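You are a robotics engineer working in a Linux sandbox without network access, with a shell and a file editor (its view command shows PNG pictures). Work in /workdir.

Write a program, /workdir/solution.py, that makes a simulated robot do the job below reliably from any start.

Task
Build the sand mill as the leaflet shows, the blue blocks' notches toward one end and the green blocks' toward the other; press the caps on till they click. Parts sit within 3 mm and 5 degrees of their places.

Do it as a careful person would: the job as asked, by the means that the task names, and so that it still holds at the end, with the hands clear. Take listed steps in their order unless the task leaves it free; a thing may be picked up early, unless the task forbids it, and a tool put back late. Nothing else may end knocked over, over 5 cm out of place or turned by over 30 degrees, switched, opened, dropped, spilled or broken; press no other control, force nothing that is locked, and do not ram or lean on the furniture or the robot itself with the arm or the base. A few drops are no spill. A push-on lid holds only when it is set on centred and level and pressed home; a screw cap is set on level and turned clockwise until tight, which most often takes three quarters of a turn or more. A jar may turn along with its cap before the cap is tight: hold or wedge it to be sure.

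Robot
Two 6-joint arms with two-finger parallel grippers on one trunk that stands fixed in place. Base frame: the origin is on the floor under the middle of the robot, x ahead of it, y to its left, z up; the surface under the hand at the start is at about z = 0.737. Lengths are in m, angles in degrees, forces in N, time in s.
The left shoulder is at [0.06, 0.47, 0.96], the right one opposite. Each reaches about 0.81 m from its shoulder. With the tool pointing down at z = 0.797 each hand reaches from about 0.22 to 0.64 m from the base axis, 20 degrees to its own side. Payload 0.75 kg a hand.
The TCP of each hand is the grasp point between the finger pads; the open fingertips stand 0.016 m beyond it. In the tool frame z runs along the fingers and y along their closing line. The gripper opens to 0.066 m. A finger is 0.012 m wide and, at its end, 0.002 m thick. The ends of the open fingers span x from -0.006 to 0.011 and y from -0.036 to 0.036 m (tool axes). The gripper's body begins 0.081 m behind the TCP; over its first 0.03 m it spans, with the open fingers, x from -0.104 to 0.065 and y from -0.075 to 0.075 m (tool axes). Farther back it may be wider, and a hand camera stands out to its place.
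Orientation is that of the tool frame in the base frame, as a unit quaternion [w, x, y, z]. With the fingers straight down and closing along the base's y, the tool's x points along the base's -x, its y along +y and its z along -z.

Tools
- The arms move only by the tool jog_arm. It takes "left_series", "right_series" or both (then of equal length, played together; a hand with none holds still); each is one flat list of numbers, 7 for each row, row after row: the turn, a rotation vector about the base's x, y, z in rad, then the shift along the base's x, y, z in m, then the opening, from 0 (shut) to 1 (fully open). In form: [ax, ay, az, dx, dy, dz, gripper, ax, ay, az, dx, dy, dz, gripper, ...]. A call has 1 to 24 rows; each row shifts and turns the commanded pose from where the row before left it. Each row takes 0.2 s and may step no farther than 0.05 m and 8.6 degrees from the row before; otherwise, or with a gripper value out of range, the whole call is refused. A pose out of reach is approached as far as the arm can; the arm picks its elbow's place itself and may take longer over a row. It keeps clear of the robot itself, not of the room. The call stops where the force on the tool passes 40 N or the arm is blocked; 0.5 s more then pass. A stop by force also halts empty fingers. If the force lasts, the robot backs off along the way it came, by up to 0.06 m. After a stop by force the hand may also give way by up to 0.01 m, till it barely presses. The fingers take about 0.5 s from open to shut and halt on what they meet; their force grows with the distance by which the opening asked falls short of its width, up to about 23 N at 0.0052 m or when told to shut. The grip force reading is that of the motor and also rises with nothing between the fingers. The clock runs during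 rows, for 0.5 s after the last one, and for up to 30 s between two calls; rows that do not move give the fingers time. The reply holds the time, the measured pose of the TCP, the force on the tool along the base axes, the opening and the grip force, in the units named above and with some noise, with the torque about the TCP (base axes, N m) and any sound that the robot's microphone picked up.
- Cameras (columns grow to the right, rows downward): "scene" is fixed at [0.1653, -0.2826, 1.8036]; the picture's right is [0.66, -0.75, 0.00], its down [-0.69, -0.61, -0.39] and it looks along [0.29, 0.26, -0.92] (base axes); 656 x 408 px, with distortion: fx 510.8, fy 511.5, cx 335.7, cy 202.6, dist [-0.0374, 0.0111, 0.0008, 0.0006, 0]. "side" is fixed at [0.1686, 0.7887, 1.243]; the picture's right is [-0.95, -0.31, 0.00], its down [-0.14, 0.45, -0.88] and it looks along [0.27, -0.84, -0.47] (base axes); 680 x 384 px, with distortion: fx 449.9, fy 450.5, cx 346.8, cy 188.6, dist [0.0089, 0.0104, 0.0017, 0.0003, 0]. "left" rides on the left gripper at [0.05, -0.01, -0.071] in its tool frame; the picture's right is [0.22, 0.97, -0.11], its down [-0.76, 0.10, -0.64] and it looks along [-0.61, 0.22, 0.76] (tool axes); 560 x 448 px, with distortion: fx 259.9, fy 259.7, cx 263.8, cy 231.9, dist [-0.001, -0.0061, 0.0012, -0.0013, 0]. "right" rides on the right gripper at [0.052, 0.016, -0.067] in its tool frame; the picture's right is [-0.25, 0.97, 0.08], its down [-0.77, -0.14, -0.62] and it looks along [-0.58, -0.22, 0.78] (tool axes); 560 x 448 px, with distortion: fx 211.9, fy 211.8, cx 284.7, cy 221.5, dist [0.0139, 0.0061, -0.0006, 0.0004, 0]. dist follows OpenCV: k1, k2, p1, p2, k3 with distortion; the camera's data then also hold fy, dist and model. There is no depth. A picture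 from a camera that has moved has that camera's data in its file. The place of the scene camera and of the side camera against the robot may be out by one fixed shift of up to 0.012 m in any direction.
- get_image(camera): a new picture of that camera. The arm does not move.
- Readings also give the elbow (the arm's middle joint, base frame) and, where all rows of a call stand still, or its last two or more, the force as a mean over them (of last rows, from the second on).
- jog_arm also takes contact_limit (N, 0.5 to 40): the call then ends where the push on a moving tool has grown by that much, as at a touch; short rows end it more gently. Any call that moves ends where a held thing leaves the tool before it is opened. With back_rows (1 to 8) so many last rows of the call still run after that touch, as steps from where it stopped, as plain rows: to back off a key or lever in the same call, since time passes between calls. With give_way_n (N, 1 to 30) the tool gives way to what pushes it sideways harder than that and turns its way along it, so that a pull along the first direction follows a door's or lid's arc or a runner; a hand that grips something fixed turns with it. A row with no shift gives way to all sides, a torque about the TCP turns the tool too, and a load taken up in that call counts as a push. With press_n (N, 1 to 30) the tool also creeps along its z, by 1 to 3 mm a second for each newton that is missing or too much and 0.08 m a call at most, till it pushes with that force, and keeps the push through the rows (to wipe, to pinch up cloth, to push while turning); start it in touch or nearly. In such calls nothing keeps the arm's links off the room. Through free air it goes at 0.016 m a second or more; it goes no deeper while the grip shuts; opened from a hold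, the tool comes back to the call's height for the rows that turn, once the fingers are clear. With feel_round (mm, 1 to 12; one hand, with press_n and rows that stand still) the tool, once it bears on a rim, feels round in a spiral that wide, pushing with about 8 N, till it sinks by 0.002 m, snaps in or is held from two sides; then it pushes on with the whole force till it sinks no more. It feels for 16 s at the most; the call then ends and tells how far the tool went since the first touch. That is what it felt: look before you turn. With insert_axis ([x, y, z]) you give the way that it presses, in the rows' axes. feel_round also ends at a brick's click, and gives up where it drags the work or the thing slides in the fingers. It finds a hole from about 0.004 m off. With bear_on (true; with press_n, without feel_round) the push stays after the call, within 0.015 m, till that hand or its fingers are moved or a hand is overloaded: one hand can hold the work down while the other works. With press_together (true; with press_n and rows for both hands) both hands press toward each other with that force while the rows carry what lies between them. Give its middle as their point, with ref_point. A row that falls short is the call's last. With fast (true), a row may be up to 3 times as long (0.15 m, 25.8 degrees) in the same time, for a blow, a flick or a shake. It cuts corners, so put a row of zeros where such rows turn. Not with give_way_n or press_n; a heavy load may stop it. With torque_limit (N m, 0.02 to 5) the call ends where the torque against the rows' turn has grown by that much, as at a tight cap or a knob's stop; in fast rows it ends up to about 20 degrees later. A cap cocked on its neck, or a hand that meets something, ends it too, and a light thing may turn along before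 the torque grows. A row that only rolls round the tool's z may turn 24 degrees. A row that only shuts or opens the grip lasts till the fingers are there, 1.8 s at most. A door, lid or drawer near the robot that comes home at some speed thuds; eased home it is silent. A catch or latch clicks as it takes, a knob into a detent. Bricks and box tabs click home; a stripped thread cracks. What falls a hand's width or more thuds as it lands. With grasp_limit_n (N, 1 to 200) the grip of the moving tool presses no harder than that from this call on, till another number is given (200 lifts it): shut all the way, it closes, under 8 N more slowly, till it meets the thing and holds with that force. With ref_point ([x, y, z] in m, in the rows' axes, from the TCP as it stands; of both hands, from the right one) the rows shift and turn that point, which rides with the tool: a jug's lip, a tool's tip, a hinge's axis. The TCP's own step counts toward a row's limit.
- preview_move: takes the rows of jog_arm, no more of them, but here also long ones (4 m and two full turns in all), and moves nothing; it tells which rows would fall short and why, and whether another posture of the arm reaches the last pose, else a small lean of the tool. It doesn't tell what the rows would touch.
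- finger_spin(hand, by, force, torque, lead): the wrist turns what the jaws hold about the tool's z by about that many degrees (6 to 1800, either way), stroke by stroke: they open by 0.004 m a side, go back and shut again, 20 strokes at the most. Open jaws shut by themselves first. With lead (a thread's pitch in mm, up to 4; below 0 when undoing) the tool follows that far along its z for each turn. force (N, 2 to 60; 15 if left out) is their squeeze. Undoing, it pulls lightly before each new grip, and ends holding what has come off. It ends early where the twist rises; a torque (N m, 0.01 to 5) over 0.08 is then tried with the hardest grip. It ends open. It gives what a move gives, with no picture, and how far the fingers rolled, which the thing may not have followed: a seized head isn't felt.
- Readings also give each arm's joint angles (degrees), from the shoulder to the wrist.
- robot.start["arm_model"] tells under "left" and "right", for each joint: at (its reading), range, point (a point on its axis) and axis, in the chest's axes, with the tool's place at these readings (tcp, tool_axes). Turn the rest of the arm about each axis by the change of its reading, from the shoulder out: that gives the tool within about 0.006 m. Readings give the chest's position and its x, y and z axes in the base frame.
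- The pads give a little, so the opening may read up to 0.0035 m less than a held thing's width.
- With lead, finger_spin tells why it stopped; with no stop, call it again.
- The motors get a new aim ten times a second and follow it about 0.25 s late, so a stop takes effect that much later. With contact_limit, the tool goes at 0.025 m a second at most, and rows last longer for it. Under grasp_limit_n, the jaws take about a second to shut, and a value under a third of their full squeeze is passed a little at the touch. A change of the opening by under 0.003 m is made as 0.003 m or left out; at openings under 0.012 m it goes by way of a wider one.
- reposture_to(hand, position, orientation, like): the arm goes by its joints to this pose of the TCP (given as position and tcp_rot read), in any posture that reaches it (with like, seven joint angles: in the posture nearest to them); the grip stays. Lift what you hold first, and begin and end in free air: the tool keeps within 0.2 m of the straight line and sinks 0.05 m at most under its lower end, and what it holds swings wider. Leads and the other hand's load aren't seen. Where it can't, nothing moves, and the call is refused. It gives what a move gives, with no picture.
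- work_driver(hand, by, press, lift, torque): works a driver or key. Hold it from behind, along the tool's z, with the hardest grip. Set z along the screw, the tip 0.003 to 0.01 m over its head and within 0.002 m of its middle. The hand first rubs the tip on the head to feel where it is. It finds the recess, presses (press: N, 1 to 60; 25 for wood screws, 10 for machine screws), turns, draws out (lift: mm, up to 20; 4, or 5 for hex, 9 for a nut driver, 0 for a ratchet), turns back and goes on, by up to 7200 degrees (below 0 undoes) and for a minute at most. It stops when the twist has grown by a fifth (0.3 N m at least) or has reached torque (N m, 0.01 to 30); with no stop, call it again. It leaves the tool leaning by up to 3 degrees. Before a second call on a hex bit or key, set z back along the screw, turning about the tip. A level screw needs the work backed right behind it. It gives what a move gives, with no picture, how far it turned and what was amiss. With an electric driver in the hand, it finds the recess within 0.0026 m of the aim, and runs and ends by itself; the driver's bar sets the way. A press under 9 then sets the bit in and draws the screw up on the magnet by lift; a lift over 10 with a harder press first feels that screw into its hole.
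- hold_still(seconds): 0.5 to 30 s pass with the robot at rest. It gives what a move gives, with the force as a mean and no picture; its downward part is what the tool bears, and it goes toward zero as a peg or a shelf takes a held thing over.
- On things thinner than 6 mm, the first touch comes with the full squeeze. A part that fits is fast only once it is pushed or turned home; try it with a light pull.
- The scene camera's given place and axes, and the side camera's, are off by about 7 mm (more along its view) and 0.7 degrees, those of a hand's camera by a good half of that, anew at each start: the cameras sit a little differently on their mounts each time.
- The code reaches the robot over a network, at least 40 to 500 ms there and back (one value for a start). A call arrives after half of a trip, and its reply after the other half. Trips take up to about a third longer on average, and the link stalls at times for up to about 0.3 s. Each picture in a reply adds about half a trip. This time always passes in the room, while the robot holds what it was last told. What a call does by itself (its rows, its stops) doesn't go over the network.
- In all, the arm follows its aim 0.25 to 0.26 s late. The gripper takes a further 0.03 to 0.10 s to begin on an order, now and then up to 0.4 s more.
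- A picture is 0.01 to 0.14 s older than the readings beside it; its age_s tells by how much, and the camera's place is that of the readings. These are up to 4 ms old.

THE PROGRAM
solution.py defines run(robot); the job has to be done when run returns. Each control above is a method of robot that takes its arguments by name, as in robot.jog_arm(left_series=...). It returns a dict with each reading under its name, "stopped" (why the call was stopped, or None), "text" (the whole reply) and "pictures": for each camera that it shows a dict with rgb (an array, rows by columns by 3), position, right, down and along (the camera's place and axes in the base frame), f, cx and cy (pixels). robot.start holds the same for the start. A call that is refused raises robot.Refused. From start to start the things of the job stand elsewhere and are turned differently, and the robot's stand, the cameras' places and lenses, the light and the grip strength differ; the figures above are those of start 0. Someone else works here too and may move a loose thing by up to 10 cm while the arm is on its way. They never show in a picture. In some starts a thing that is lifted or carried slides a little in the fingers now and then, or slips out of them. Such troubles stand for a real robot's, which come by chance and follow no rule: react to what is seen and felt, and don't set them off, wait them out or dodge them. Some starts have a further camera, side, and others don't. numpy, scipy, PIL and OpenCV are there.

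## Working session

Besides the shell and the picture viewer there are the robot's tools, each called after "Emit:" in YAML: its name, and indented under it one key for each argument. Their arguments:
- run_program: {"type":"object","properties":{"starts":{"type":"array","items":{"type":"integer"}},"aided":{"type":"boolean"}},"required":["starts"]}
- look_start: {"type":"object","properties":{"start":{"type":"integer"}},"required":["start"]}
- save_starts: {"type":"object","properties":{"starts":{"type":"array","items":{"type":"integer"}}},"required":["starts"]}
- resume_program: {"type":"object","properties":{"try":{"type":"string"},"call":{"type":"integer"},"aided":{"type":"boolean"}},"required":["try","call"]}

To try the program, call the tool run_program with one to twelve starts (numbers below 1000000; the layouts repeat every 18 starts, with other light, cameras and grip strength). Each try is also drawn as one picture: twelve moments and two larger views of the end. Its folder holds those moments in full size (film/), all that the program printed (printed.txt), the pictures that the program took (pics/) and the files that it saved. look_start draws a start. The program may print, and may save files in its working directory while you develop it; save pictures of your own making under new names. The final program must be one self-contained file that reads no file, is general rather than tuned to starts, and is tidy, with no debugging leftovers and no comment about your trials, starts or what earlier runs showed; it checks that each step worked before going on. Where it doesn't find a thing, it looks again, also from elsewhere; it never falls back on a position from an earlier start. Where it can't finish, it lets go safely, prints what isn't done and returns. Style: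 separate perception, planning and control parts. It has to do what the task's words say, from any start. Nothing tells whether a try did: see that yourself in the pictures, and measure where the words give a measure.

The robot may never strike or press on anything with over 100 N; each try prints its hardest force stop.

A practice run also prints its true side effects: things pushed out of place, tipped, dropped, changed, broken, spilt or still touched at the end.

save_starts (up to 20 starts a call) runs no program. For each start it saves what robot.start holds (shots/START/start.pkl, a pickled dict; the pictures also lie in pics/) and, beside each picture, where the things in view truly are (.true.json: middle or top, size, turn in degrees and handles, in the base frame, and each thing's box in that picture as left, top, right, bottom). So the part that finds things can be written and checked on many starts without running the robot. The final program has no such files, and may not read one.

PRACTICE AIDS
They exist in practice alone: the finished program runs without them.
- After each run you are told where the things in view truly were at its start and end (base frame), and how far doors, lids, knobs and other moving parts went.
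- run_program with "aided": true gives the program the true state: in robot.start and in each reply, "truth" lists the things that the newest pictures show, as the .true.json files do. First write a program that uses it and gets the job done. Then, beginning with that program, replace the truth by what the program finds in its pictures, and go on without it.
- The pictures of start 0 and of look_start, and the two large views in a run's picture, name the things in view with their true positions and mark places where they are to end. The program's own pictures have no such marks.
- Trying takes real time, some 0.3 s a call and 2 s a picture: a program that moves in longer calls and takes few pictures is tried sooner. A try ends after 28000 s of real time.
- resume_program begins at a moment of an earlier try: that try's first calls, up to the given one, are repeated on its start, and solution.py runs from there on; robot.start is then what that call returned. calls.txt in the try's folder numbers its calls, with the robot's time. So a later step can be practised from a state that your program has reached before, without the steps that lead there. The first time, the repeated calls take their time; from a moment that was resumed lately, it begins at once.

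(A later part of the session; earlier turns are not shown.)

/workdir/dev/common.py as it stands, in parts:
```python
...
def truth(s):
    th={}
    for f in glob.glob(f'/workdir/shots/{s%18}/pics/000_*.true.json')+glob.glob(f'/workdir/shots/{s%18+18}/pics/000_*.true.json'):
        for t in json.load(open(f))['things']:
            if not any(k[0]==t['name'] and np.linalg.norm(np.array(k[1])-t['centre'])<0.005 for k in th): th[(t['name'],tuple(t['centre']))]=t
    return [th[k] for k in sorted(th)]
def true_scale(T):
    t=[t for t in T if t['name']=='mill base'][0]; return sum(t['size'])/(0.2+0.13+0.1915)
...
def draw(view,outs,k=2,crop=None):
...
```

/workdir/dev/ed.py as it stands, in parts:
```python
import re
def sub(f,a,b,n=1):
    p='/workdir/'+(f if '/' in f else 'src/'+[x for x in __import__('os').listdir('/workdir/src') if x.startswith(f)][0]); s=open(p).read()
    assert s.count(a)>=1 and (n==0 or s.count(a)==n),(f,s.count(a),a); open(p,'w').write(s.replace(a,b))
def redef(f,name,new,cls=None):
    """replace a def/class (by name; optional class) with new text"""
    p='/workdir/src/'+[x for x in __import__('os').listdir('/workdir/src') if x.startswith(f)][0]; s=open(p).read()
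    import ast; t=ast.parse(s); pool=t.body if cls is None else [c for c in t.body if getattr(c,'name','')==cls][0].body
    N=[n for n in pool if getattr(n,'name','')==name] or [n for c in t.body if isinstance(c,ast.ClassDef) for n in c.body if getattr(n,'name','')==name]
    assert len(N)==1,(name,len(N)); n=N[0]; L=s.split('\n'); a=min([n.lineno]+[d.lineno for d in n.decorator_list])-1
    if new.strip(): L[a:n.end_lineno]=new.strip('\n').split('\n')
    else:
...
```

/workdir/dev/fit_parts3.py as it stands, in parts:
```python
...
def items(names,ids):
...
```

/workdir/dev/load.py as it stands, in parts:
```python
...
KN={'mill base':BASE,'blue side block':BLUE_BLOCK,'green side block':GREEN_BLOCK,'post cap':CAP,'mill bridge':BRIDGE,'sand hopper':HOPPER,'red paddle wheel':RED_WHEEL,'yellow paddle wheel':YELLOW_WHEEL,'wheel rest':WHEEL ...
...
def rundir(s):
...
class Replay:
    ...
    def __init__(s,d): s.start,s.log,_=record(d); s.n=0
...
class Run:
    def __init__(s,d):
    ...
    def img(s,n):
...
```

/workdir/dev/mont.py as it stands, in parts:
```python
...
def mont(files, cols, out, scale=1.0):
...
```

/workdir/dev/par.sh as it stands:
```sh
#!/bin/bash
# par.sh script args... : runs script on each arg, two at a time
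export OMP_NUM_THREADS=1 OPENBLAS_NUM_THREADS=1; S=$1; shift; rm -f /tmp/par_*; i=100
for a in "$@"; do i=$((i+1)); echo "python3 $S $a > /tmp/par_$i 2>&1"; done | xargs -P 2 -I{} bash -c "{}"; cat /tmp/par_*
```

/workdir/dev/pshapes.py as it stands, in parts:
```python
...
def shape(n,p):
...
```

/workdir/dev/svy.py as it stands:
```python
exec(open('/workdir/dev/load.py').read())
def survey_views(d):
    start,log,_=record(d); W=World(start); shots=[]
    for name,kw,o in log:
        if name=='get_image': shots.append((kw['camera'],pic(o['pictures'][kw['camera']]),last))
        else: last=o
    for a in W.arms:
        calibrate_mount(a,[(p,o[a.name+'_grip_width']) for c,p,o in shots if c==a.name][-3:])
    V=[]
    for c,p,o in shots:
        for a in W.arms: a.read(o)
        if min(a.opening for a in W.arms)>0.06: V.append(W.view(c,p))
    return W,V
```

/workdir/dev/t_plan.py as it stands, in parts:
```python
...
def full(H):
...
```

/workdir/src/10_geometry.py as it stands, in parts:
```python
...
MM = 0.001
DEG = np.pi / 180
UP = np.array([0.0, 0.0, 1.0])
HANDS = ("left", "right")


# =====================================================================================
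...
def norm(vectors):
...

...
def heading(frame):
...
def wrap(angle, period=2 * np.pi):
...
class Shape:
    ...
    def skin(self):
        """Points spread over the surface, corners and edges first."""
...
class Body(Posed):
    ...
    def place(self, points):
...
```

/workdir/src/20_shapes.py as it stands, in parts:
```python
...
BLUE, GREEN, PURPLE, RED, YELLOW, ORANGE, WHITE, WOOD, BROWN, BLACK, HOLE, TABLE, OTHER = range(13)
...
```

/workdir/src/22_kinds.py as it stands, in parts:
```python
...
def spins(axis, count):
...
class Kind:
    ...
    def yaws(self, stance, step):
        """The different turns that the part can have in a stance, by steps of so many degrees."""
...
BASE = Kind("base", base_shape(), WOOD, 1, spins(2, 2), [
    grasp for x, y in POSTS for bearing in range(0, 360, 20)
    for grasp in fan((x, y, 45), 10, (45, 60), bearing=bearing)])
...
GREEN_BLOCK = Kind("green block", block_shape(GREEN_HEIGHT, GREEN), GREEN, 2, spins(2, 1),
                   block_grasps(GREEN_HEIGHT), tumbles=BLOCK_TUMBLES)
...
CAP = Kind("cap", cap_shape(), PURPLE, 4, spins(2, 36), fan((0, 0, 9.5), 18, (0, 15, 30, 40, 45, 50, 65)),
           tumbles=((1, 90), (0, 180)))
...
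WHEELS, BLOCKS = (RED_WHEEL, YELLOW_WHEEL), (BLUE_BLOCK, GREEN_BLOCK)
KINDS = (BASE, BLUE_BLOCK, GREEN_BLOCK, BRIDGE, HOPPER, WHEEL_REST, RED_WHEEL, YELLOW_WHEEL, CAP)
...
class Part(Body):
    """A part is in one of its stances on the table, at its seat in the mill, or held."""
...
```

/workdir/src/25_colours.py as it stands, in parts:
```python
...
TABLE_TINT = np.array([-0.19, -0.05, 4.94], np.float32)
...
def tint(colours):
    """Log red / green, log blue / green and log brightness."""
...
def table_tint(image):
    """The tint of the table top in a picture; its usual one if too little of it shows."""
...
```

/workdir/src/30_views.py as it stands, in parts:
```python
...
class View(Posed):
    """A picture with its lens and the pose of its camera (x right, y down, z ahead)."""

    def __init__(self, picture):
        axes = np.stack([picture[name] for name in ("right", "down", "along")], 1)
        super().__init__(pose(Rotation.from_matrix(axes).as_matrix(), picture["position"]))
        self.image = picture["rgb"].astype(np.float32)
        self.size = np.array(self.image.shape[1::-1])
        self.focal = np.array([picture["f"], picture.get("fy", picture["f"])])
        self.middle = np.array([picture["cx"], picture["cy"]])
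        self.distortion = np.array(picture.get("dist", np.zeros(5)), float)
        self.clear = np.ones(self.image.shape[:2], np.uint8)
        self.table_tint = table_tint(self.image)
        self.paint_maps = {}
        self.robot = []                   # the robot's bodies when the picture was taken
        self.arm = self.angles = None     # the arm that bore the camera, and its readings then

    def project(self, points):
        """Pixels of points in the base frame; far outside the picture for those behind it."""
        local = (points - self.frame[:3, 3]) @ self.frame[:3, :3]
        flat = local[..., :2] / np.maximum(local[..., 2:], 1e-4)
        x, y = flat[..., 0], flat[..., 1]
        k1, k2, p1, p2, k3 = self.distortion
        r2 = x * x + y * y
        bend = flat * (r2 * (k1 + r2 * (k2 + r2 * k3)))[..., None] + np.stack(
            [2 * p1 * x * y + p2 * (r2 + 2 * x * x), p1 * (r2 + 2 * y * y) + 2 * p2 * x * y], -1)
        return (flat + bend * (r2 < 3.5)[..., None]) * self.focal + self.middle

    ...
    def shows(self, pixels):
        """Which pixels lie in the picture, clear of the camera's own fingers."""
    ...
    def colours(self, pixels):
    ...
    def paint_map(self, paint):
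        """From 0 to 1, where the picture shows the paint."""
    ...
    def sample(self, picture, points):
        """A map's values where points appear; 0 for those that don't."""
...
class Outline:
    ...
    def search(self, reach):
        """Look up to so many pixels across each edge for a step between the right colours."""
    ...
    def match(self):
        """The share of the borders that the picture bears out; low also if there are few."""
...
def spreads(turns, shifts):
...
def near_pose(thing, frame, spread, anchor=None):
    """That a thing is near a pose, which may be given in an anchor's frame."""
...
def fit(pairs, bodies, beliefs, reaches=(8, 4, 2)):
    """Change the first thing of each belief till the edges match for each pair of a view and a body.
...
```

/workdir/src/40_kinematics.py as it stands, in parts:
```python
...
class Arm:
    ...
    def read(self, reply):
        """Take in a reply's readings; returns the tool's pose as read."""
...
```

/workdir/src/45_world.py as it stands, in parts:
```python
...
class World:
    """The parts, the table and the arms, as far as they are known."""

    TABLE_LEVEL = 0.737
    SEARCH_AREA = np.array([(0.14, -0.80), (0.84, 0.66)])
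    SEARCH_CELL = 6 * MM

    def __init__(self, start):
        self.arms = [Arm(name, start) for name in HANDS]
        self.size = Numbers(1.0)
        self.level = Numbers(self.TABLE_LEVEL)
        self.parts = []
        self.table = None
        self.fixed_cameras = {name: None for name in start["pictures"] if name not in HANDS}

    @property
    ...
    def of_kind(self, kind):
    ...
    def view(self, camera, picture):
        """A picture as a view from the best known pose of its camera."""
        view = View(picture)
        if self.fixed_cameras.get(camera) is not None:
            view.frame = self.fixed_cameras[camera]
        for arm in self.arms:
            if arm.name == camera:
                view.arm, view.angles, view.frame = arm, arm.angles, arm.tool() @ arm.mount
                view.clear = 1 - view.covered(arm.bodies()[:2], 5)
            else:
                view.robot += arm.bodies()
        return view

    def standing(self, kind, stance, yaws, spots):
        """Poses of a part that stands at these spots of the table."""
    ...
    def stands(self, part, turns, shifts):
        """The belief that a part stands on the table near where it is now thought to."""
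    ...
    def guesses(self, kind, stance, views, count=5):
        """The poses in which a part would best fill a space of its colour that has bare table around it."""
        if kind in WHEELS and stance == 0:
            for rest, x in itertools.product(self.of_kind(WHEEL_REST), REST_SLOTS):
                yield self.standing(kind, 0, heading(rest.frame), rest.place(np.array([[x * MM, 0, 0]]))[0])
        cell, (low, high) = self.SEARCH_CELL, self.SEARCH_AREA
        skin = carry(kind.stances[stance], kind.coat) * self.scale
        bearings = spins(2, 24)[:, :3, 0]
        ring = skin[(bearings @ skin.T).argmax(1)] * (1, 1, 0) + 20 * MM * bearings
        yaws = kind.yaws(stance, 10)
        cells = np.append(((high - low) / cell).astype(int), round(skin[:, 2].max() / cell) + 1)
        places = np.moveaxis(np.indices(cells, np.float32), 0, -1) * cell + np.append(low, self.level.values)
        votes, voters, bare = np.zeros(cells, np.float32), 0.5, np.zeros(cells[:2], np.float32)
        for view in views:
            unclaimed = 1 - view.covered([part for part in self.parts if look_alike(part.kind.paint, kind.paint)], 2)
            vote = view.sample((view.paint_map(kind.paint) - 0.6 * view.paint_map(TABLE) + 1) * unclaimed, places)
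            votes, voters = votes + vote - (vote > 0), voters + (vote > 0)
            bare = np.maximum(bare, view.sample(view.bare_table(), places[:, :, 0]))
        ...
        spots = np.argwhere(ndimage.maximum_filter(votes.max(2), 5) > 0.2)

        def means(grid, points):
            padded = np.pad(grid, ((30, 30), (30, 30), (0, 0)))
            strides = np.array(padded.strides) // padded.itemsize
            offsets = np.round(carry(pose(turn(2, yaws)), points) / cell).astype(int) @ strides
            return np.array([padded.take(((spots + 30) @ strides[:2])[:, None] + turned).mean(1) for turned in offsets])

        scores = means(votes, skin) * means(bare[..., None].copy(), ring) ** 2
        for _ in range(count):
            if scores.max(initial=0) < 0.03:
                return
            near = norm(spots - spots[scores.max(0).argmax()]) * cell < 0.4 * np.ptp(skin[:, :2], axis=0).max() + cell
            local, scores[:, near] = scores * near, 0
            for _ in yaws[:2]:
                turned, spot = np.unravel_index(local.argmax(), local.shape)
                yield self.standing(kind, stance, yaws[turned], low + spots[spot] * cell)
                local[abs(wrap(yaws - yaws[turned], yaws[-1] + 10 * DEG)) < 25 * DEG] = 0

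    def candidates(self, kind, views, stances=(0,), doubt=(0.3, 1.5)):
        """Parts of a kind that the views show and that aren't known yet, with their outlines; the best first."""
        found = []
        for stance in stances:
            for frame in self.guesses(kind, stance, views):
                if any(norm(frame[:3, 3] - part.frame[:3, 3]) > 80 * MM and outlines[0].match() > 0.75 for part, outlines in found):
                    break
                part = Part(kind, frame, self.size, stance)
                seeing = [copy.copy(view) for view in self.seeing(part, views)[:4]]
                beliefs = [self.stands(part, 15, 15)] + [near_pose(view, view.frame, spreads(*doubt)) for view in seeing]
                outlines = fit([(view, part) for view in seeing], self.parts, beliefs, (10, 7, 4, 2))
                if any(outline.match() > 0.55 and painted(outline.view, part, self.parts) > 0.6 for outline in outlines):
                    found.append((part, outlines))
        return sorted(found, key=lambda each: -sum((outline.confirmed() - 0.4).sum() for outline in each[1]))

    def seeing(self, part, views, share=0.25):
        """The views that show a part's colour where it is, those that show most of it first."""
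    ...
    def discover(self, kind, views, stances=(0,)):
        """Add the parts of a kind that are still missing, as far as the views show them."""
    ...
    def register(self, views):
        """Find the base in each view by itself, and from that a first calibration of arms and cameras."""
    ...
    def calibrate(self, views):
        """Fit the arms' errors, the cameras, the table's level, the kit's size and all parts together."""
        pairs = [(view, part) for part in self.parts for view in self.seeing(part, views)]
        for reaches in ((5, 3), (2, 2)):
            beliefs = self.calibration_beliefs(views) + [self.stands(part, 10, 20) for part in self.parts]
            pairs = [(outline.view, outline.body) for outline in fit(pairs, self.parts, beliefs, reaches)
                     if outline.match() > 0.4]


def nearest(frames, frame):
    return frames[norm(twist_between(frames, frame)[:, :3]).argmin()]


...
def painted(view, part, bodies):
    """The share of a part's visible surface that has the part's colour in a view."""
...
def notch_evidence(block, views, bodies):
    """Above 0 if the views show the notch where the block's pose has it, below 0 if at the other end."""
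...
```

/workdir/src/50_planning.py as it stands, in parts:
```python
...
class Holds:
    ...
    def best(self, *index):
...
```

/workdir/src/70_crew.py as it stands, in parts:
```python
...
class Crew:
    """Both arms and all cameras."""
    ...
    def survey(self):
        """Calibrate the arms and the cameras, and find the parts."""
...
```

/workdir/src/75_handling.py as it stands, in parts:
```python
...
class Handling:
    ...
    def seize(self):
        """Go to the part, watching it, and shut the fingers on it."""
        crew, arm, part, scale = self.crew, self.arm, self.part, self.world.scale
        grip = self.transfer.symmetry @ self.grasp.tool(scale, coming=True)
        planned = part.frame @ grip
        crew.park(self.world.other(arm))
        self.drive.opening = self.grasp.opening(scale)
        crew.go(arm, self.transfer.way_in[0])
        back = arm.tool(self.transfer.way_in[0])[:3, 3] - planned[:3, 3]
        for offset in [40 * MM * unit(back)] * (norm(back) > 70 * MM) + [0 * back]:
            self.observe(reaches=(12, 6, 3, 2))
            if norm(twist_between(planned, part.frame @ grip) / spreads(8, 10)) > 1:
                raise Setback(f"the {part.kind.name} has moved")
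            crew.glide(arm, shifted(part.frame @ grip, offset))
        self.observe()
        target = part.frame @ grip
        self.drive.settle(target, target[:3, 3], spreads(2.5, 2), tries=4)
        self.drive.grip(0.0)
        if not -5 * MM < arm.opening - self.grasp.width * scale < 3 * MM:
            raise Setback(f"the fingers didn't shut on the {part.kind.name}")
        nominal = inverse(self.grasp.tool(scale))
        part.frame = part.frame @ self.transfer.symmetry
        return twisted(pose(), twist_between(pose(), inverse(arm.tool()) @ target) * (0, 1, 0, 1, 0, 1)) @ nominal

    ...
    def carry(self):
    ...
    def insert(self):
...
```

View /workdir/out/a.png

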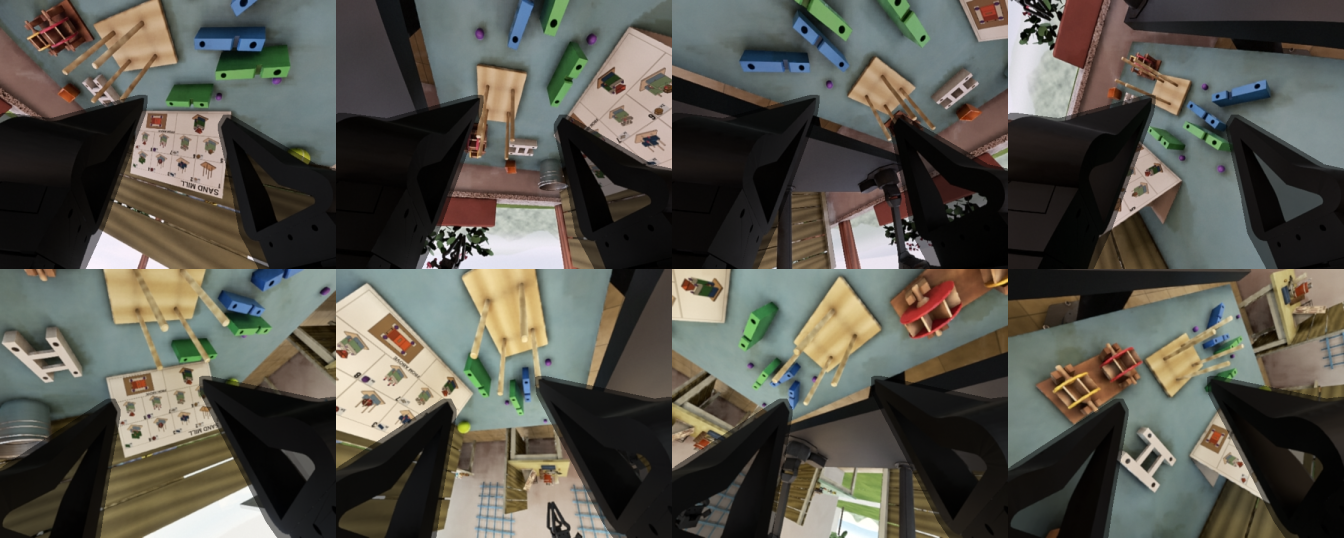

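```bash
cd /workdir && export OMP_NUM_THREADS=1 OPENBLAS_NUM_THREADS=1 && cat > dev/t_reg.py <<'E'
exec(open('/workdir/dev/load.py').read())
def reg(W,V):
    ims=[]
    for v in V:
        row=[]
        for f in list(W.guesses(BASE,0,[v]))[:3]:
            p=Part(BASE,f,W.size); c=copy.copy(v); sh=v.sample(v.paint_map(WOOD),p.place(BASE.coat)).mean()
            o=fit([(c,p)],[],[W.stands(p,15,15),near_pose(c,c.frame,spreads(4,15))],(10,7,4,2))[0]
            row.append('%s %d sh%.2f m%.2f p%.2f'%(f[:2,3],heading(f)/DEG,sh,o.match(),painted(c,p,[])))
        print(v.arm and v.arm.name,v.table_tint,*row)
        ims.append(np.dstack([v.paint_map(TABLE)*255,v.image[...,1]*0.5,v.paint_map(WOOD)*255]).astype(np.uint8))
    H=[i for i,v in zip(ims,V) if v.arm]; mont(H[:4]+H[7:11],4,'/workdir/out/a.png',0.45); sys.exit()
World.register=reg
Crew(Replay(rundir(sys.argv[1]))).survey()
E
python3 dev/t_reg.py 8; python3 dev/t_reg.py 3; cat dev/col3.py
```

```text
None [-0.15 -0.16  5.2 ] [ 0.34 -0.29] 100 sh0.31 m0.19 p0.23 [ 0.35 -0.34] 130 sh0.28 m0.16 p0.28 [0.75 0.18] 70 sh0.26 m0.09 p0.28
None [-0.15 -0.1   5.21] [ 0.44 -0.1 ] 59 sh0.58 m0.34 p0.65 [ 0.44 -0.07] 130 sh0.60 m0.34 p0.60 [ 0.36 -0.52] 10 sh0.40 m0.22 p0.39
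left [-0.06 -0.04  4.98] [ 0.45 -0.08] 40 sh0.77 m0.29 p0.78 [ 0.46 -0.06] 140 sh0.72 m0.43 p0.77 [ 0.48 -0.16] 70 sh0.54 m0.35 p0.67
left [-0.06 -0.03  4.99] [ 0.44 -0.08] 130 sh0.73 m0.32 p0.73 [ 0.44 -0.09] 50 sh0.80 m0.38 p0.82 [ 0.36 -0.1 ] 100 sh0.51 m0.34 p0.57
left [-0.06 -0.04  5.01] [ 0.43 -0.11] 50 sh0.77 m0.34 p0.80 [ 0.43 -0.09] 130 sh0.74 m0.35 p0.76 [ 0.52 -0.1 ] 90 sh0.54 m0.28 p0.56
left [-0.06 -0.04  5.04] [ 0.55 -0.15] 110 sh0.68 m0.27 p0.93 [ 0.49 -0.13] 160 sh0.72 m0.41 p0.94 [ 0.45 -0.16] 80 sh0.72 m0.33 p0.85
left [-0.05 -0.04  5.13] [ 0.45 -0.18] 140 sh0.79 m0.46 p0.81 [ 0.45 -0.14] 29 sh0.87 m0.50 p0.95 [ 0.37 -0.15] 90 sh0.62 m0.42 p0.49
left [-0.06 -0.02  5.07] [ 0.45 -0.13] 140 sh0.73 m0.45 p0.83 [ 0.44 -0.16] 40 sh0.75 m0.46 p0.97 [ 0.38 -0.19] 170 sh0.52 m0.25 p0.67
left [-0.06 -0.03  5.15] [ 0.44 -0.12] 29 sh0.85 m0.52 p0.93 [ 0.45 -0.1 ] 140 sh0.73 m0.48 p0.74 [ 0.53 -0.11] 90 sh0.53 m0.30 p0.42
right [-0.19 -0.05  4.94]
right [-0.19 -0.05  4.94]
right [-0.19 -0.05  4.94]
right [-0.19 -0.05  4.94]
right [-0.19 -0.05  4.94]
right [-0.19 -0.05  4.94]
right [-0.19 -0.05  4.94]
None [-0.14 -0.04  4.84] [ 0.42 -0.04] 119 sh0.80 m0.75 p0.97 [ 0.39 -0.07] 150 sh0.71 m0.19 p0.72 [ 0.4  -0.13] 170 sh0.54 m0.31 p0.55
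None [-0.16  0.03  4.88] [ 0.4  -0.04] 0 sh0.66 m0.41 p0.68 [ 0.41 -0.07] 80 sh0.84 m0.91 p0.93 [ 0.58 -0.37] 20 sh0.65 m0.25 p0.67
left [-0.11 -0.01  4.83] [ 0.41 -0.09] 80 sh0.86 m0.39 p0.87 [ 0.44 -0.16] 0 sh0.70 m0.32 p0.73 [ 0.44 -0.17] 0 sh0.67 m0.32 p0.72
left [-0.11 -0.01  4.85] [ 0.41 -0.07] 160 sh0.72 m0.36 p0.72 [ 0.39 -0.09] 110 sh0.86 m0.85 p0.99 [ 0.4  -0.16] 10 sh0.66 m0.35 p0.83
left [-0.12  0.    4.8 ] [ 0.38 -0.14] 170 sh0.72 m0.40 p0.79 [ 0.37 -0.09] 70 sh0.85 m0.45 p0.87 [ 0.4  -0.06] 170 sh0.72 m0.37 p0.74
left [-0.11  0.    4.86] [ 0.41 -0.06] 0 sh0.71 m0.43 p0.77 [ 0.4  -0.08] 90 sh0.85 m0.86 p0.99 [ 0.41 -0.16] 70 sh0.73 m0.41 p0.77
left [-0.11  0.    4.82] [ 0.42 -0.1 ] 170 sh0.75 m0.41 p0.76 [ 0.43 -0.17] 20 sh0.75 m0.44 p0.77 [ 0.43 -0.19] 10 sh0.77 m0.52 p0.76
left [-0.11  0.01  4.91] [0.74 0.14] 20 sh0.43 m0.17 p0.47 [0.74 0.14] 80 sh0.35 m0.15 p0.35 [0.34 0.59] 0 sh0.85 m0.07 p0.90
left [-0.11  0.01  4.91] [ 0.4  -0.09] 10 sh0.74 m0.50 p0.75 [ 0.41 -0.12] 80 sh0.85 m0.78 p0.99 [ 0.43 -0.21] 10 sh0.80 m0.54 p0.80
right [-0.13 -0.04  4.86] [ 0.42 -0.06] 119 sh0.68 m0.30 p0.79 [ 0.4  -0.05] 80 sh0.70 m0.15 p0.79 [0.66 0.62] 160 sh0.81 m0.31 p0.94
right [-0.13 -0.02  5.07] [0.37 0.  ] 170 sh0.65 m0.17 p0.68 [ 0.37 -0.03] 110 sh0.81 m0.13 p0.90 [ 0.37 -0.09] 10 sh0.62 m0.26 p0.76
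right [-0.13 -0.04  4.99] [ 0.36 -0.02] 119 sh0.81 m0.17 p0.82 [ 0.38 -0.05] 20 sh0.70 m0.24 p0.71 [0.35 0.07] 0 sh0.50 m0.16 p0.46
right [-0.12 -0.04  4.85] [ 0.41 -0.04] 170 sh0.71 m0.31 p0.72 [ 0.41 -0.01] 130 sh0.81 m0.22 p0.80 [0.42 0.05] 0 sh0.73 m0.32 p0.72
right [-0.12 -0.05  4.9 ] [ 0.4  -0.03] 59 sh0.75 m0.28 p0.80 [ 0.4  -0.05] 170 sh0.63 m0.27 p0.65 [ 0.33 -0.23] 90 sh0.63 m0.15 p0.60
right [-0.12 -0.04  4.89] [ 0.45 -0.01] 119 sh0.66 m0.33 p0.70 [0.45 0.06] 90 sh0.65 m0.40 p0.92 [0.43 0.07] 100 sh0.66 m0.19 p0.86
right [-0.12 -0.04  4.9 ] [ 0.42 -0.03] 170 sh0.62 m0.26 p0.65 [ 0.42 -0.01] 140 sh0.71 m0.38 p0.76 [0.43 0.05] 10 sh0.66 m0.40 p0.64
exec(open('/workdir/dev/svy.py').read())
d=sys.argv[1]; s=int(d.split('start')[-1]); W,V=survey_views(d)
if not W.register(V): sys.exit()
W.calibrate(V)
for k in KINDS[:6]+(CAP,): W.discover(k,V)
W.calibrate(V); T=truth(s); tr=[t for t in T if t['name']=='wheel rest'][0]; rest=W.of_kind(WHEEL_REST)[0]
print(s,'rest yaw',round(wrap(heading(rest.frame)/DEG-tr['yaw'],360)),end=' ')
for t in T:
    if 'paddle' in t['name']:
        k=KN[t['name']]; p=Part(k,W.standing(k,0,t['yaw']*DEG,np.array(t['centre'])+rest.middle-tr['centre']),W.size); W.parts.append(p)
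        vs=sorted([v for v in V if v.shows(v.project(p.middle[None]))[0]],key=lambda v:norm(v.frame[:3,3]-p.middle)/v.focal[0])[:4]
        O=fit([(v,p) for v in vs],W.parts,[W.stands(p,2,2)],(3,2,2)); print(k.name,['%d:%.2f'%(len(o.points),o.match()) for o in O],(inverse(rest.frame)@p.frame)[:3,3]/W.scale*1000,end=' ')
print(); R=[]
for v in V:
  for p in W.parts:
    px=v.project(p.place(p.kind.coat)); px=px[v.shows(px)]
    if not len(px): continue
    ok=np.ones(len(px),bool)
    for o in ((1,1),(-1,1),(1,-1),(-1,-1)):
        _,own,pt,_=trace([p]+[b for b in W.parts+v.robot if b is not p],v.frame[:3,3],v.rays(px+np.array(o)*.8)); ok&=(own==0)&(pt==p.kind.paint)
    if ok.sum()<8: continue
    c=v.colours(px[ok][None])[0]; R.append((p.kind.paint,s,c,v.table_tint))
pickle.dump(R,open(f'/tmp/col_{s}.pkl','wb'))
```

View /workdir/out/a.png

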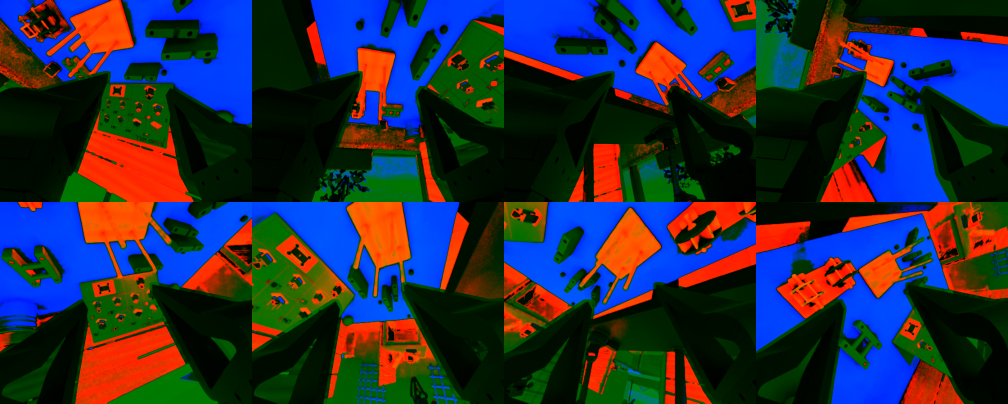

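```bash
cd /workdir && export OMP_NUM_THREADS=1 OPENBLAS_NUM_THREADS=1 && cat > dev/show.py <<'E'
exec(open('/workdir/dev/load.py').read())
R=Run(sys.argv[1]); N=[int(x) for x in sys.argv[3:]]; mont([R.img(n) for n in N],min(len(N),int(1400/600/float(sys.argv[2]))),'/workdir/out/a.png',float(sys.argv[2]))
E
grep get_image runs/013_start8/calls.txt | head -22 | cut -c1-12 | tr '\n' ' '; python3 dev/show.py 8 0.5 5 6 10 30
cat > dev/t_tint.py <<'E'
exec(open('/workdir/dev/load.py').read())
g=np.mgrid[0.27:0.62:0.01,-0.45:0.35:0.01].reshape(2,-1).T; g=np.c_[g,np.full(len(g),0.74)]; A=[]
for s in range(56):
    st=pickle.load(open(f'/workdir/shots/{s}/start.pkl','rb'))
    for c,p in st['pictures'].items():
        v=View(p); px=v.project(g); px=px[v.shows(px)]
        if len(px)<50: continue
        t=tint(v.colours(px[None])[0]); t=t[t[:,2]>4.1]
        if len(t)<40: continue
        d=(norm((t[:,None]-t[None])[...,:2])<0.04); m=np.median(t[d[d.sum(1).argmax()]],0); A.append(np.r_[s,m,v.table_tint,d.sum(1).max()/len(t)])
        if norm(m[:2]-v.table_tint[:2])>0.05: print(s,c,m,v.table_tint,len(t),round(A[-1][-1],2))
A=np.array(A); print(np.percentile(A[:,1:4],[0,2,10,50,90,98,100],axis=0).T)
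E
python3 dev/t_tint.py
```

```text
5 9.0 s get_ 6 9.5 s get_ 8 12.6 s get 10 16.8 s ge 12 20.9 s ge 15 29.9 s ge 17 35.8 s ge 19 38.1 s ge 21 40.3 s ge 23 42.4 s ge 25 45.8 s ge 27 49.6 s ge 30 58.6 s ge 32 63.0 s ge 34 67.3 s ge 37 76.1 s ge 39 81.9 s ge 41 84.0 s ge 43 86.2 s ge 45 88.3 s ge 47 91.8 s ge 49 95.5 s ge 8 right [-0.06 -0.16  5.18] [-0.19 -0.05  4.94] 1924 0.6
24 side [-0.16 -0.03  4.84] [-0.08 -0.11  5.36] 1957 0.32
[[-0.36 -0.33 -0.28 -0.19 -0.11 -0.05 -0.03]
 [-0.2  -0.17 -0.13 -0.05  0.02  0.05  0.09]
 [ 4.63  4.69  4.77  4.95  5.12  5.22  5.4 ]]
```

View /workdir/out/a.png

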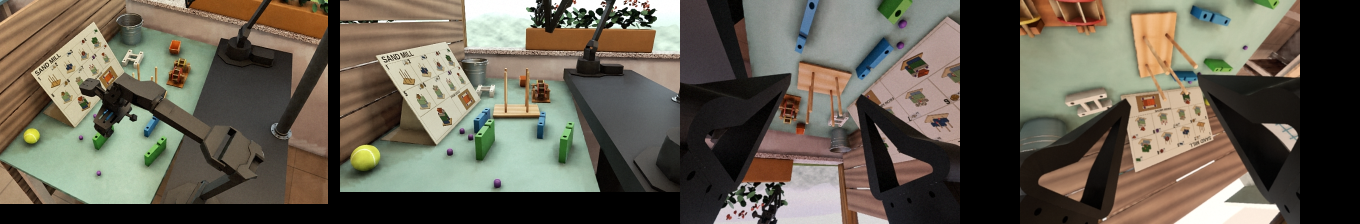

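```bash
cd /workdir && export OMP_NUM_THREADS=1 OPENBLAS_NUM_THREADS=1 && cat > /tmp/e.py <<'E'
import sys; sys.path.insert(0,'dev')
from ed import *
redef('25','table_tint','''
def table_tint(colours, earlier):
    """The commonest tint among colours that may be the table's. A camera's earlier findings narrow the search."""
    usual = np.median(earlier, 0) if len(earlier) > 2 else TABLE_TINT
    tints = tint(colours)
    tints = tints[(norm((tints - usual)[:, :2]) < (0.07 if len(earlier) > 2 else 0.23)) & (tints[:, 2] > 4.1)
                  & (tints[:, 0] + tints[:, 1] < -0.02)]
    if len(tints) < 30:
        return usual
    alike = norm(tints[::5, None, :2] - tints[:, :2]) < 0.04
    return np.median(tints[alike[alike.sum(1).argmax()]], 0)
''')
sub('30','def __init__(self, picture):','def __init__(self, picture, earlier_tints=()):')
sub('30','''        self.table_tint = table_tint(self.image)
''','''        self.table_tint = table_tint(self._over_table(), earlier_tints)
''')
sub('30','''    def project(self, points):''','''    def _over_table(self):
        """A sample of the colours seen toward the middle of the table."""
        pixels = np.mgrid[4:self.size[0]:8, 4:self.size[1]:8].reshape(2, -1).T
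        eye, rays = self.frame[:3, 3], self.rays(pixels)
        x, y, _ = (eye + rays * (eye[2] - TABLE_LEVEL) / np.maximum(-rays[:, 2:], 1e-3)).T
        columns, rows = pixels[(x > 0.22) & (x < 0.68) & (abs(y) < 0.55)].T
        return self.image[rows, columns]

    def project(self, points):''')
sub('10','HANDS = ("left", "right")\n','HANDS = ("left", "right")\nTABLE_LEVEL = 0.737    # roughly; the survey measures it\n')
sub('45','    TABLE_LEVEL = 0.737\n','')
sub('45','self.TABLE_LEVEL','TABLE_LEVEL',0)
sub('45','''        self.table = None
''','''        self.table = None
        self.tints = {name: [] for name in start["pictures"]}
''')
sub('45','''        view = View(picture)
        if self.fixed''','''        view = View(picture, self.tints[camera][:9])
        self.tints[camera].append(view.table_tint)
        if self.fixed''')
sub('45','''        bearings = spins(2, 24)[:, :3, 0]
        ring = skin[(bearings @ skin.T).argmax(1)] * (1, 1, 0) + 20 * MM * bearings
''','''        ring = ring_around(carry(kind.stances[stance], kind.shape.corners) * self.scale, 15 * MM)
''')
sub('45','''def nearest(frames, frame):''','''def ring_around(points, margin, count=32):
    """Evenly spaced points on the ground around these points."""
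    bearings = spins(2, 48)[np.arange(49) % 48, :3, 0]
    hull = points[(bearings @ points.T).argmax(1)] * (1, 1, 0) + margin * bearings
    marks = np.append(0, np.cumsum(norm(np.diff(hull, axis=0))))
    return np.column_stack([np.interp(np.arange(count) * marks[-1] / count, marks, axis) for axis in hull.T])


def nearest(frames, frame):''')
sub('45','''                outlines = fit([(view, part) for view in seeing], self.parts, beliefs, (10, 7, 4, 2))
''','''                spans = [view.focal[0] * norm(kind.shape.high - kind.shape.low) / norm(part.middle - view.frame[:3, 3])
                         for view in seeing]
                reaches = np.geomspace(np.clip(max(spans, default=0) / 8, 10, 30), 2, 6)
                outlines = fit([(view, part) for view in seeing], self.parts, beliefs, reaches)
''')
sub('45','''        pairs = [(view, part) for part in self.parts for view in self.seeing(part, views)]
''','''        for view in (view for view in views if not view.arm and len(self.parts) > 1):
            fit([(view, part) for part in self.parts], self.parts, [near_pose(view, view.frame, spreads(1, 8))], (12, 8, 4, 2))
        pairs = [(view, part) for part in self.parts for view in self.seeing(part, views)]
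''')
sub('75','(norm(back) > 70 * MM) +','int(norm(back) > 70 * MM) +')
E
python3 /tmp/e.py
cat > dev/t_reg.py <<'E'
exec(open('/workdir/dev/svy.py').read())
d=rundir(sys.argv[1]); s=int(d.split('start')[-1]); reg0=World.register
def rest(W,V):
    t0=time.time(); c0=W.candidates; M=[]
    def c(*a,**k): r=c0(*a,**k); M.append('%2d'%(r[0][1][0].match()*100) if r else '--'); return r
    W.candidates=c; ok=reg0(W,V); del W.candidates; print(s,*M,ok,end=' ')
    if not ok: print(); sys.exit()
    W.calibrate(V)
    for k in KINDS: W.discover(k,V)
    W.calibrate(V); T=truth(s); E=[]
    for t in T:
        if t['name'] in KN:
            P=W.of_kind(KN[t['name']]); p=min(P,key=lambda p:norm(p.middle-t['centre'])) if P else None
            if p is None or norm(p.middle-t['centre'])>0.03: print('MISSING',t['name'],t['centre']); continue
            E.append(np.r_[t['centre'][:2],(p.middle-t['centre'])[:2]*1000,0 if p.kind is CAP else wrap(heading(p.frame)/DEG-t['yaw'],180)])
            if p.kind in BLOCKS: print('%s%.1f'%('' if abs(wrap(heading(p.frame)/DEG-t['yaw']-180*(p.kind is GREEN_BLOCK),360))<90 else 'FLIP',notch_evidence(p,V,W.parts)),end=' ')
    E=np.array(E); A=np.vstack([np.c_[np.ones(len(E)),0*E[:,0],-E[:,1],E[:,0]],np.c_[0*E[:,0],np.ones(len(E)),E[:,0],E[:,1]]]); b=np.r_[E[:,2],E[:,3]]; x=np.linalg.lstsq(A,b,rcond=None)[0]
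    print('scale %.3f res %.1f yaw %.1f t%d'%(W.scale/true_scale(T),abs(A@x-b).max(),np.ptp(E[E[:,4]!=0,4]),time.time()-t0)); sys.exit()
if int(d.split('/')[-1][:3])<13: rest(*survey_views(d))
World.register=rest
Crew(Replay(d)).survey()
E
dev/par.sh dev/t_reg.py 3 8 15 16 20 21 24 27 29 32 35
```

```text
3 75 -- 89 89 92 88 80 79 56 85 -- 87 -- -- -- -- True 3.8 6.6 5.8 6.1 scale 0.995 res 0.6 yaw 1.0 t26
8 -- 85 85 80 78 -- 64 74 78 86 84 80 74 73 68 63 True 6.6 2.7 3.4 2.7 MISSING mill bridge [0.628, -0.31, 0.762]
scale 0.995 res 0.6 yaw 1.0 t26
15 -- 82 87 88 88 92 80 61 -- 76 79 90 80 85 83 85 True 6.3 3.0 6.6 5.4 scale 0.996 res 0.6 yaw 0.9 t23
16 65 76 89 81 86 86 85 87 79 96 94 95 88 80 84 80 True 5.9 4.8 4.8 3.1 scale 0.999 res 0.6 yaw 0.9 t24
20 -- -- 62 72 80 82 74 -- -- 91 78 76 85 76 -- 65 True 3.2 3.9 5.2 2.4 scale 0.996 res 0.4 yaw 1.3 t23
21 96 -- 94 92 89 79 85 67 59 95 -- 92 -- 82 -- -- True 3.5 5.2 4.0 3.9 scale 0.996 res 0.7 yaw 1.0 t23
24 97 -- -- 89 56 63 -- 55 -- 89 57 -- 95 80 -- -- True FLIP-3.7 3.5 5.5 3.2 MISSING post cap [0.55, 0.322, 0.746]
scale 0.994 res 5.9 yaw 0.7 t27
27 -- 88 -- -- 95 -- 89 84 -- -- -- -- 73 -- -- -- True 6.3 4.6 3.2 7.4 scale 0.993 res 0.9 yaw 0.8 t27
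29 -- -- -- 77 83 -- -- -- -- -- -- -- 96 97 68 -- True 5.0 2.6 2.8 5.3 scale 0.995 res 0.7 yaw 1.0 t27
32 95 63 90 80 -- 71 79 -- 61 -- -- -- 67 76 -- -- True 1.0 2.3 6.2 3.1 scale 0.994 res 2.3 yaw 1.1 t27
35 72 71 81 78 75 78 76 -- 68 92 83 -- 80 91 -- 76 True 5.9 3.9 5.1 6.4 scale 0.995 res 4.3 yaw 0.9 t20
```

```bash
cd /workdir && export OMP_NUM_THREADS=1 OPENBLAS_NUM_THREADS=1 && cat >> dev/svy.py <<'E'
def any_survey(s):
    d=rundir(s)
    if int(d.split('/')[-1][:3])<13: return survey_views(d)
    r=World.register
    def stop(W,V): raise StopIteration(W,V)
    World.register=stop
    try: Crew(Replay(d)).survey()
    except StopIteration as e: World.register=r; return e.args
E
cat > dev/t_reg2.py <<'E'
exec(open('/workdir/dev/svy.py').read())
W,V=any_survey(sys.argv[1]); ims=[]; tb=[t for t in truth(int(sys.argv[1])) if t['name']=='mill base'][0]; print(tb['centre'],tb['yaw'],true_scale([tb]))
for k in map(int,sys.argv[2:]):
    v=V[k]; row=[]; best=None
    for f in list(W.guesses(BASE,0,[v]))[:4]:
        p=Part(BASE,f,W.size); c=copy.copy(v)
        o=fit([(c,p)],[],[W.stands(p,15,15),near_pose(c,c.frame,spreads(4,15))],np.geomspace(20,2,6))[0]
        row.append('%s %d>%d m%.2f'%(f[:2,3],heading(f)/DEG,heading(p.frame)/DEG,o.match()))
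        if best is None or o.match()>best.match(): best=o
    print(k,*row); ims.append(draw(best.view,[best],2,(200,200)))
mont(ims,3,'/workdir/out/a.png')
E
python3 dev/t_reg2.py 29 0 1 2 5 9 10
```

```text
[0.402, -0.169, 0.839] 175.0 1.0354745925215723
0 [ 0.43 -0.18] 90>94 m0.21 [ 0.45 -0.18] 119>107 m0.34 [ 0.33 -0.18] 70>67 m0.32 [ 0.34 -0.19] 100>84 m0.43
1 [ 0.45 -0.18] 150>142 m0.45 [ 0.47 -0.19] 40>27 m0.35 [ 0.45 -0.72] 160>162 m0.18 [ 0.47 -0.75] 10>6 m0.23
2 [ 0.46 -0.19] 110>112 m0.21 [ 0.43 -0.21] 70>74 m0.38 [ 0.55 -0.42] 119>116 m0.17 [ 0.52 -0.43] 10>2 m0.16
5 [ 0.47 -0.3 ] 100>101 m0.33 [ 0.48 -0.3 ] 70>65 m0.31 [ 0.52 -0.52] 90>95 m0.23 [ 0.54 -0.52] 29>33 m0.26
9 [ 0.47 -0.16] 90>90 m0.23 [ 0.46 -0.15] 130>133 m0.25 [ 0.48 -0.07] 100>107 m0.19 [ 0.48 -0.07] 29>22 m0.15
10 [ 0.42 -0.1 ] 140>139 m0.20 [ 0.43 -0.07] 170>170 m0.19 [0.28 0.54] 0>0 m0.43 [0.36 0.55] 90>89 m0.35
```

View /workdir/out/a.png

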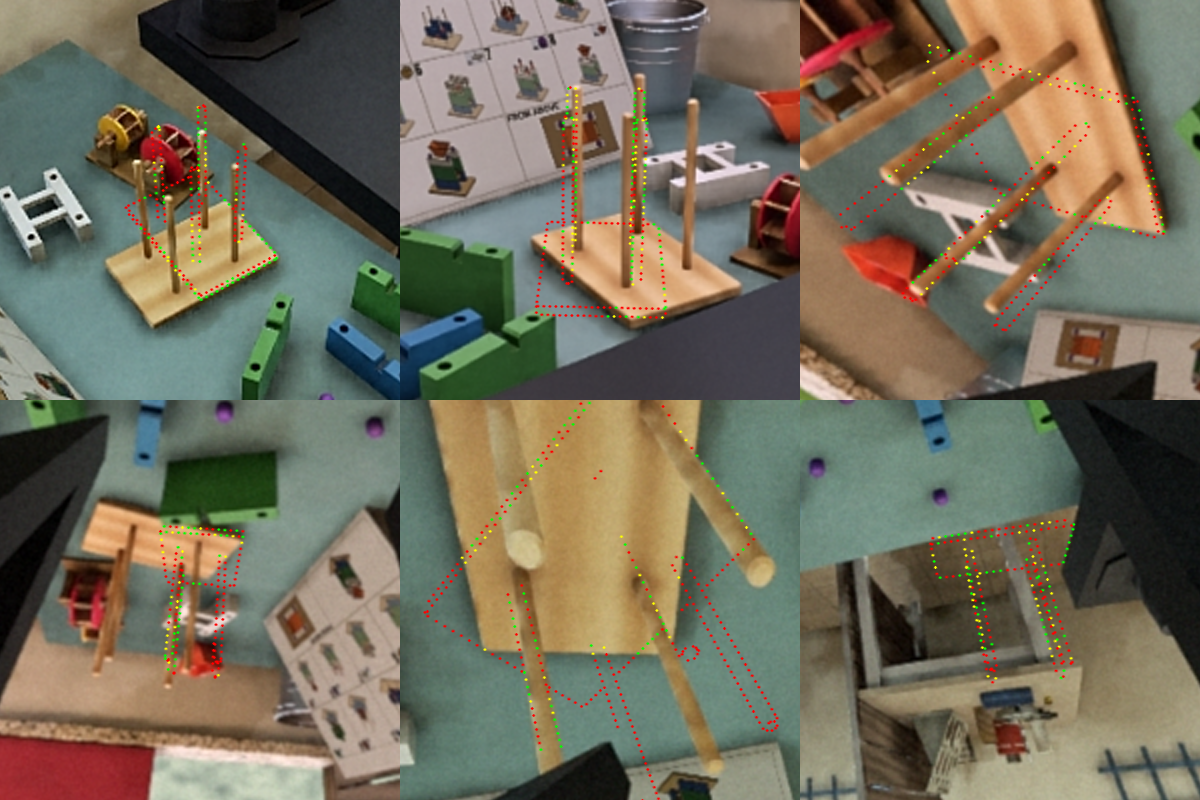

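```bash
cd /workdir && export OMP_NUM_THREADS=1 OPENBLAS_NUM_THREADS=1 && cat > /tmp/e.py <<'E'
import sys; sys.path.insert(0,'dev')
from ed import *
sub('45','''        scores = means(votes, skin) * means(bare[..., None].copy(), ring) ** 2
''','''        around = np.maximum(bare[..., None], 0.6 * (1 - votes[..., :1].clip(0)))
        filled = means(votes, skin).clip(0)
        scores = filled * means(around, ring) ** 2
''')
sub('45','local, scores[:, near] = scores * near, 0','local, scores[:, near] = scores * filled ** 2 * near, 0')
sub('45','for _ in yaws[:2]:','for _ in yaws[:3]:')
sub('45','''                if any(norm(frame[:3, 3] - part.frame[:3, 3]) > 80 * MM and outlines[0].match() > 0.75 for part, outlines in found):''',
'''                if any(norm(frame[:3, 3] - part.frame[:3, 3]) > 80 * MM and outlines[0].match() > 0.75
                       for part, outlines in found):''')
E
python3 /tmp/e.py; dev/par.sh dev/t_reg.py 3 8 15 16 20 21 24 27 29 32 35
```

```text
3 74 87 92 89 91 86 82 84 85 88 85 87 81 72 67 -- True 3.8 6.6 5.8 6.1 scale 0.995 res 0.6 yaw 1.0 t24
8 -- 83 85 80 76 82 75 58 71 88 85 80 74 73 68 67 True 6.6 2.7 3.4 2.7 MISSING mill bridge [0.628, -0.31, 0.762]
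scale 0.995 res 0.5 yaw 1.0 t26
15 -- 82 89 89 88 92 77 88 79 76 95 89 80 85 85 84 True 6.3 3.0 6.7 5.4 scale 0.996 res 0.6 yaw 0.9 t20
16 66 80 89 81 85 86 86 81 79 96 95 96 88 80 85 79 True 5.9 4.8 4.8 3.1 scale 0.999 res 0.6 yaw 0.9 t21
20 -- 77 65 73 80 82 73 -- 77 91 78 85 85 75 -- 66 True 3.2 3.9 5.2 2.4 scale 0.996 res 0.4 yaw 1.4 t25
21 95 78 94 93 89 79 88 -- 59 94 96 92 88 79 73 56 True 3.5 5.2 4.0 FLIP-3.8 scale 0.995 res 0.7 yaw 1.0 t23
24 97 -- 84 90 89 57 81 69 58 89 85 -- 94 82 -- 88 True 5.4 5.0 7.2 4.2 scale 0.996 res 0.6 yaw 0.6 t25
27 64 87 -- -- 92 -- 88 84 -- -- -- 76 72 83 92 -- True 6.5 4.6 3.3 7.4 scale 0.995 res 0.7 yaw 0.8 t23
29 74 90 88 63 84 60 79 -- 62 98 97 94 97 97 66 -- True 5.0 2.6 2.8 5.3 scale 0.995 res 0.7 yaw 1.0 t26
32 92 86 90 78 74 71 81 -- 63 81 81 90 68 75 -- 67 True 1.0 2.4 6.1 3.1 scale 0.994 res 0.8 yaw 1.0 t29
35 72 77 83 78 75 78 76 -- 65 90 84 94 80 92 -- 73 True 5.9 3.9 5.1 6.4 scale 0.995 res 0.7 yaw 1.5 t24
```

```bash
cd /workdir && export OMP_NUM_THREADS=1 OPENBLAS_NUM_THREADS=1 && cat > dev/t_miss.py <<'E'
exec(open('/workdir/dev/svy.py').read())
W,V=any_survey(sys.argv[1]); K=globals()[sys.argv[2]]; W.register(V); W.calibrate(V)
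for k in KINDS: W.discover(k,V)
W.calibrate(V)
T=[t for t in truth(int(sys.argv[1].split('_')[-1])) if KN.get(t['name']) is K]; t=max(T,key=lambda t:min([norm(p.middle-t['centre']) for p in W.of_kind(K)]+[1])); print(t['centre'],t['yaw'],[p.middle for p in W.of_kind(K)])
print([(f[:2,3],round(heading(f)/DEG)) for f in W.guesses(K,0,V)][::3])
p=Part(K,W.standing(K,0,t['yaw']*DEG,t['centre']),W.size); S=W.seeing(p,V,0.02)[:5]
O=fit([(v,p) for v in S],W.parts,[W.stands(p,10,10)],(8,4,2)); ims=[]
for o in O: print('m%.2f p%.2f sh%.2f'%(o.match(),painted(o.view,p,W.parts),o.view.sample(o.view.paint_map(K.paint),p.place(K.coat)).mean()),o.view.table_tint,np.median(tint(o.view.colours(o.view.project(p.place(K.coat))[None])[0]),0)); ims.append(draw(o.view,[o],2,(120,120)))
for o in O: v=o.view; v.image=np.dstack([v.paint_map(TABLE)*255,v.image[...,1]*0.5,v.paint_map(K.paint)*255]); ims.append(draw(v,[o],2,(120,120)))
mont(ims,len(O),'/workdir/out/a.png')
E
python3 dev/t_miss.py 8 BRIDGE
```

```text
[0.628, -0.31, 0.762] -86.0 []
[(array([ 0.62, -0.31]), 90), (array([ 0.66, -0.72]), 170), (array([ 0.69, -0.21]), 90), (array([0.72, 0.18]), 80), (array([ 0.69, -0.24]), 90)]
m0.33 p0.80 sh0.75 [-0.05 -0.16  5.14] [ 0.11 -0.13  5.1 ]
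m0.27 p0.52 sh0.53 [-0.04 -0.16  5.22] [ 0.11 -0.12  5.26]
m0.24 p0.42 sh0.43 [-0.03 -0.17  5.15] [ 0.11 -0.13  5.34]
m0.27 p0.55 sh0.56 [-0.04 -0.17  5.21] [ 0.12 -0.14  5.15]
m0.50 p0.63 sh0.63 [-0.15 -0.1   5.24] [ 0.01 -0.1   5.11]
```

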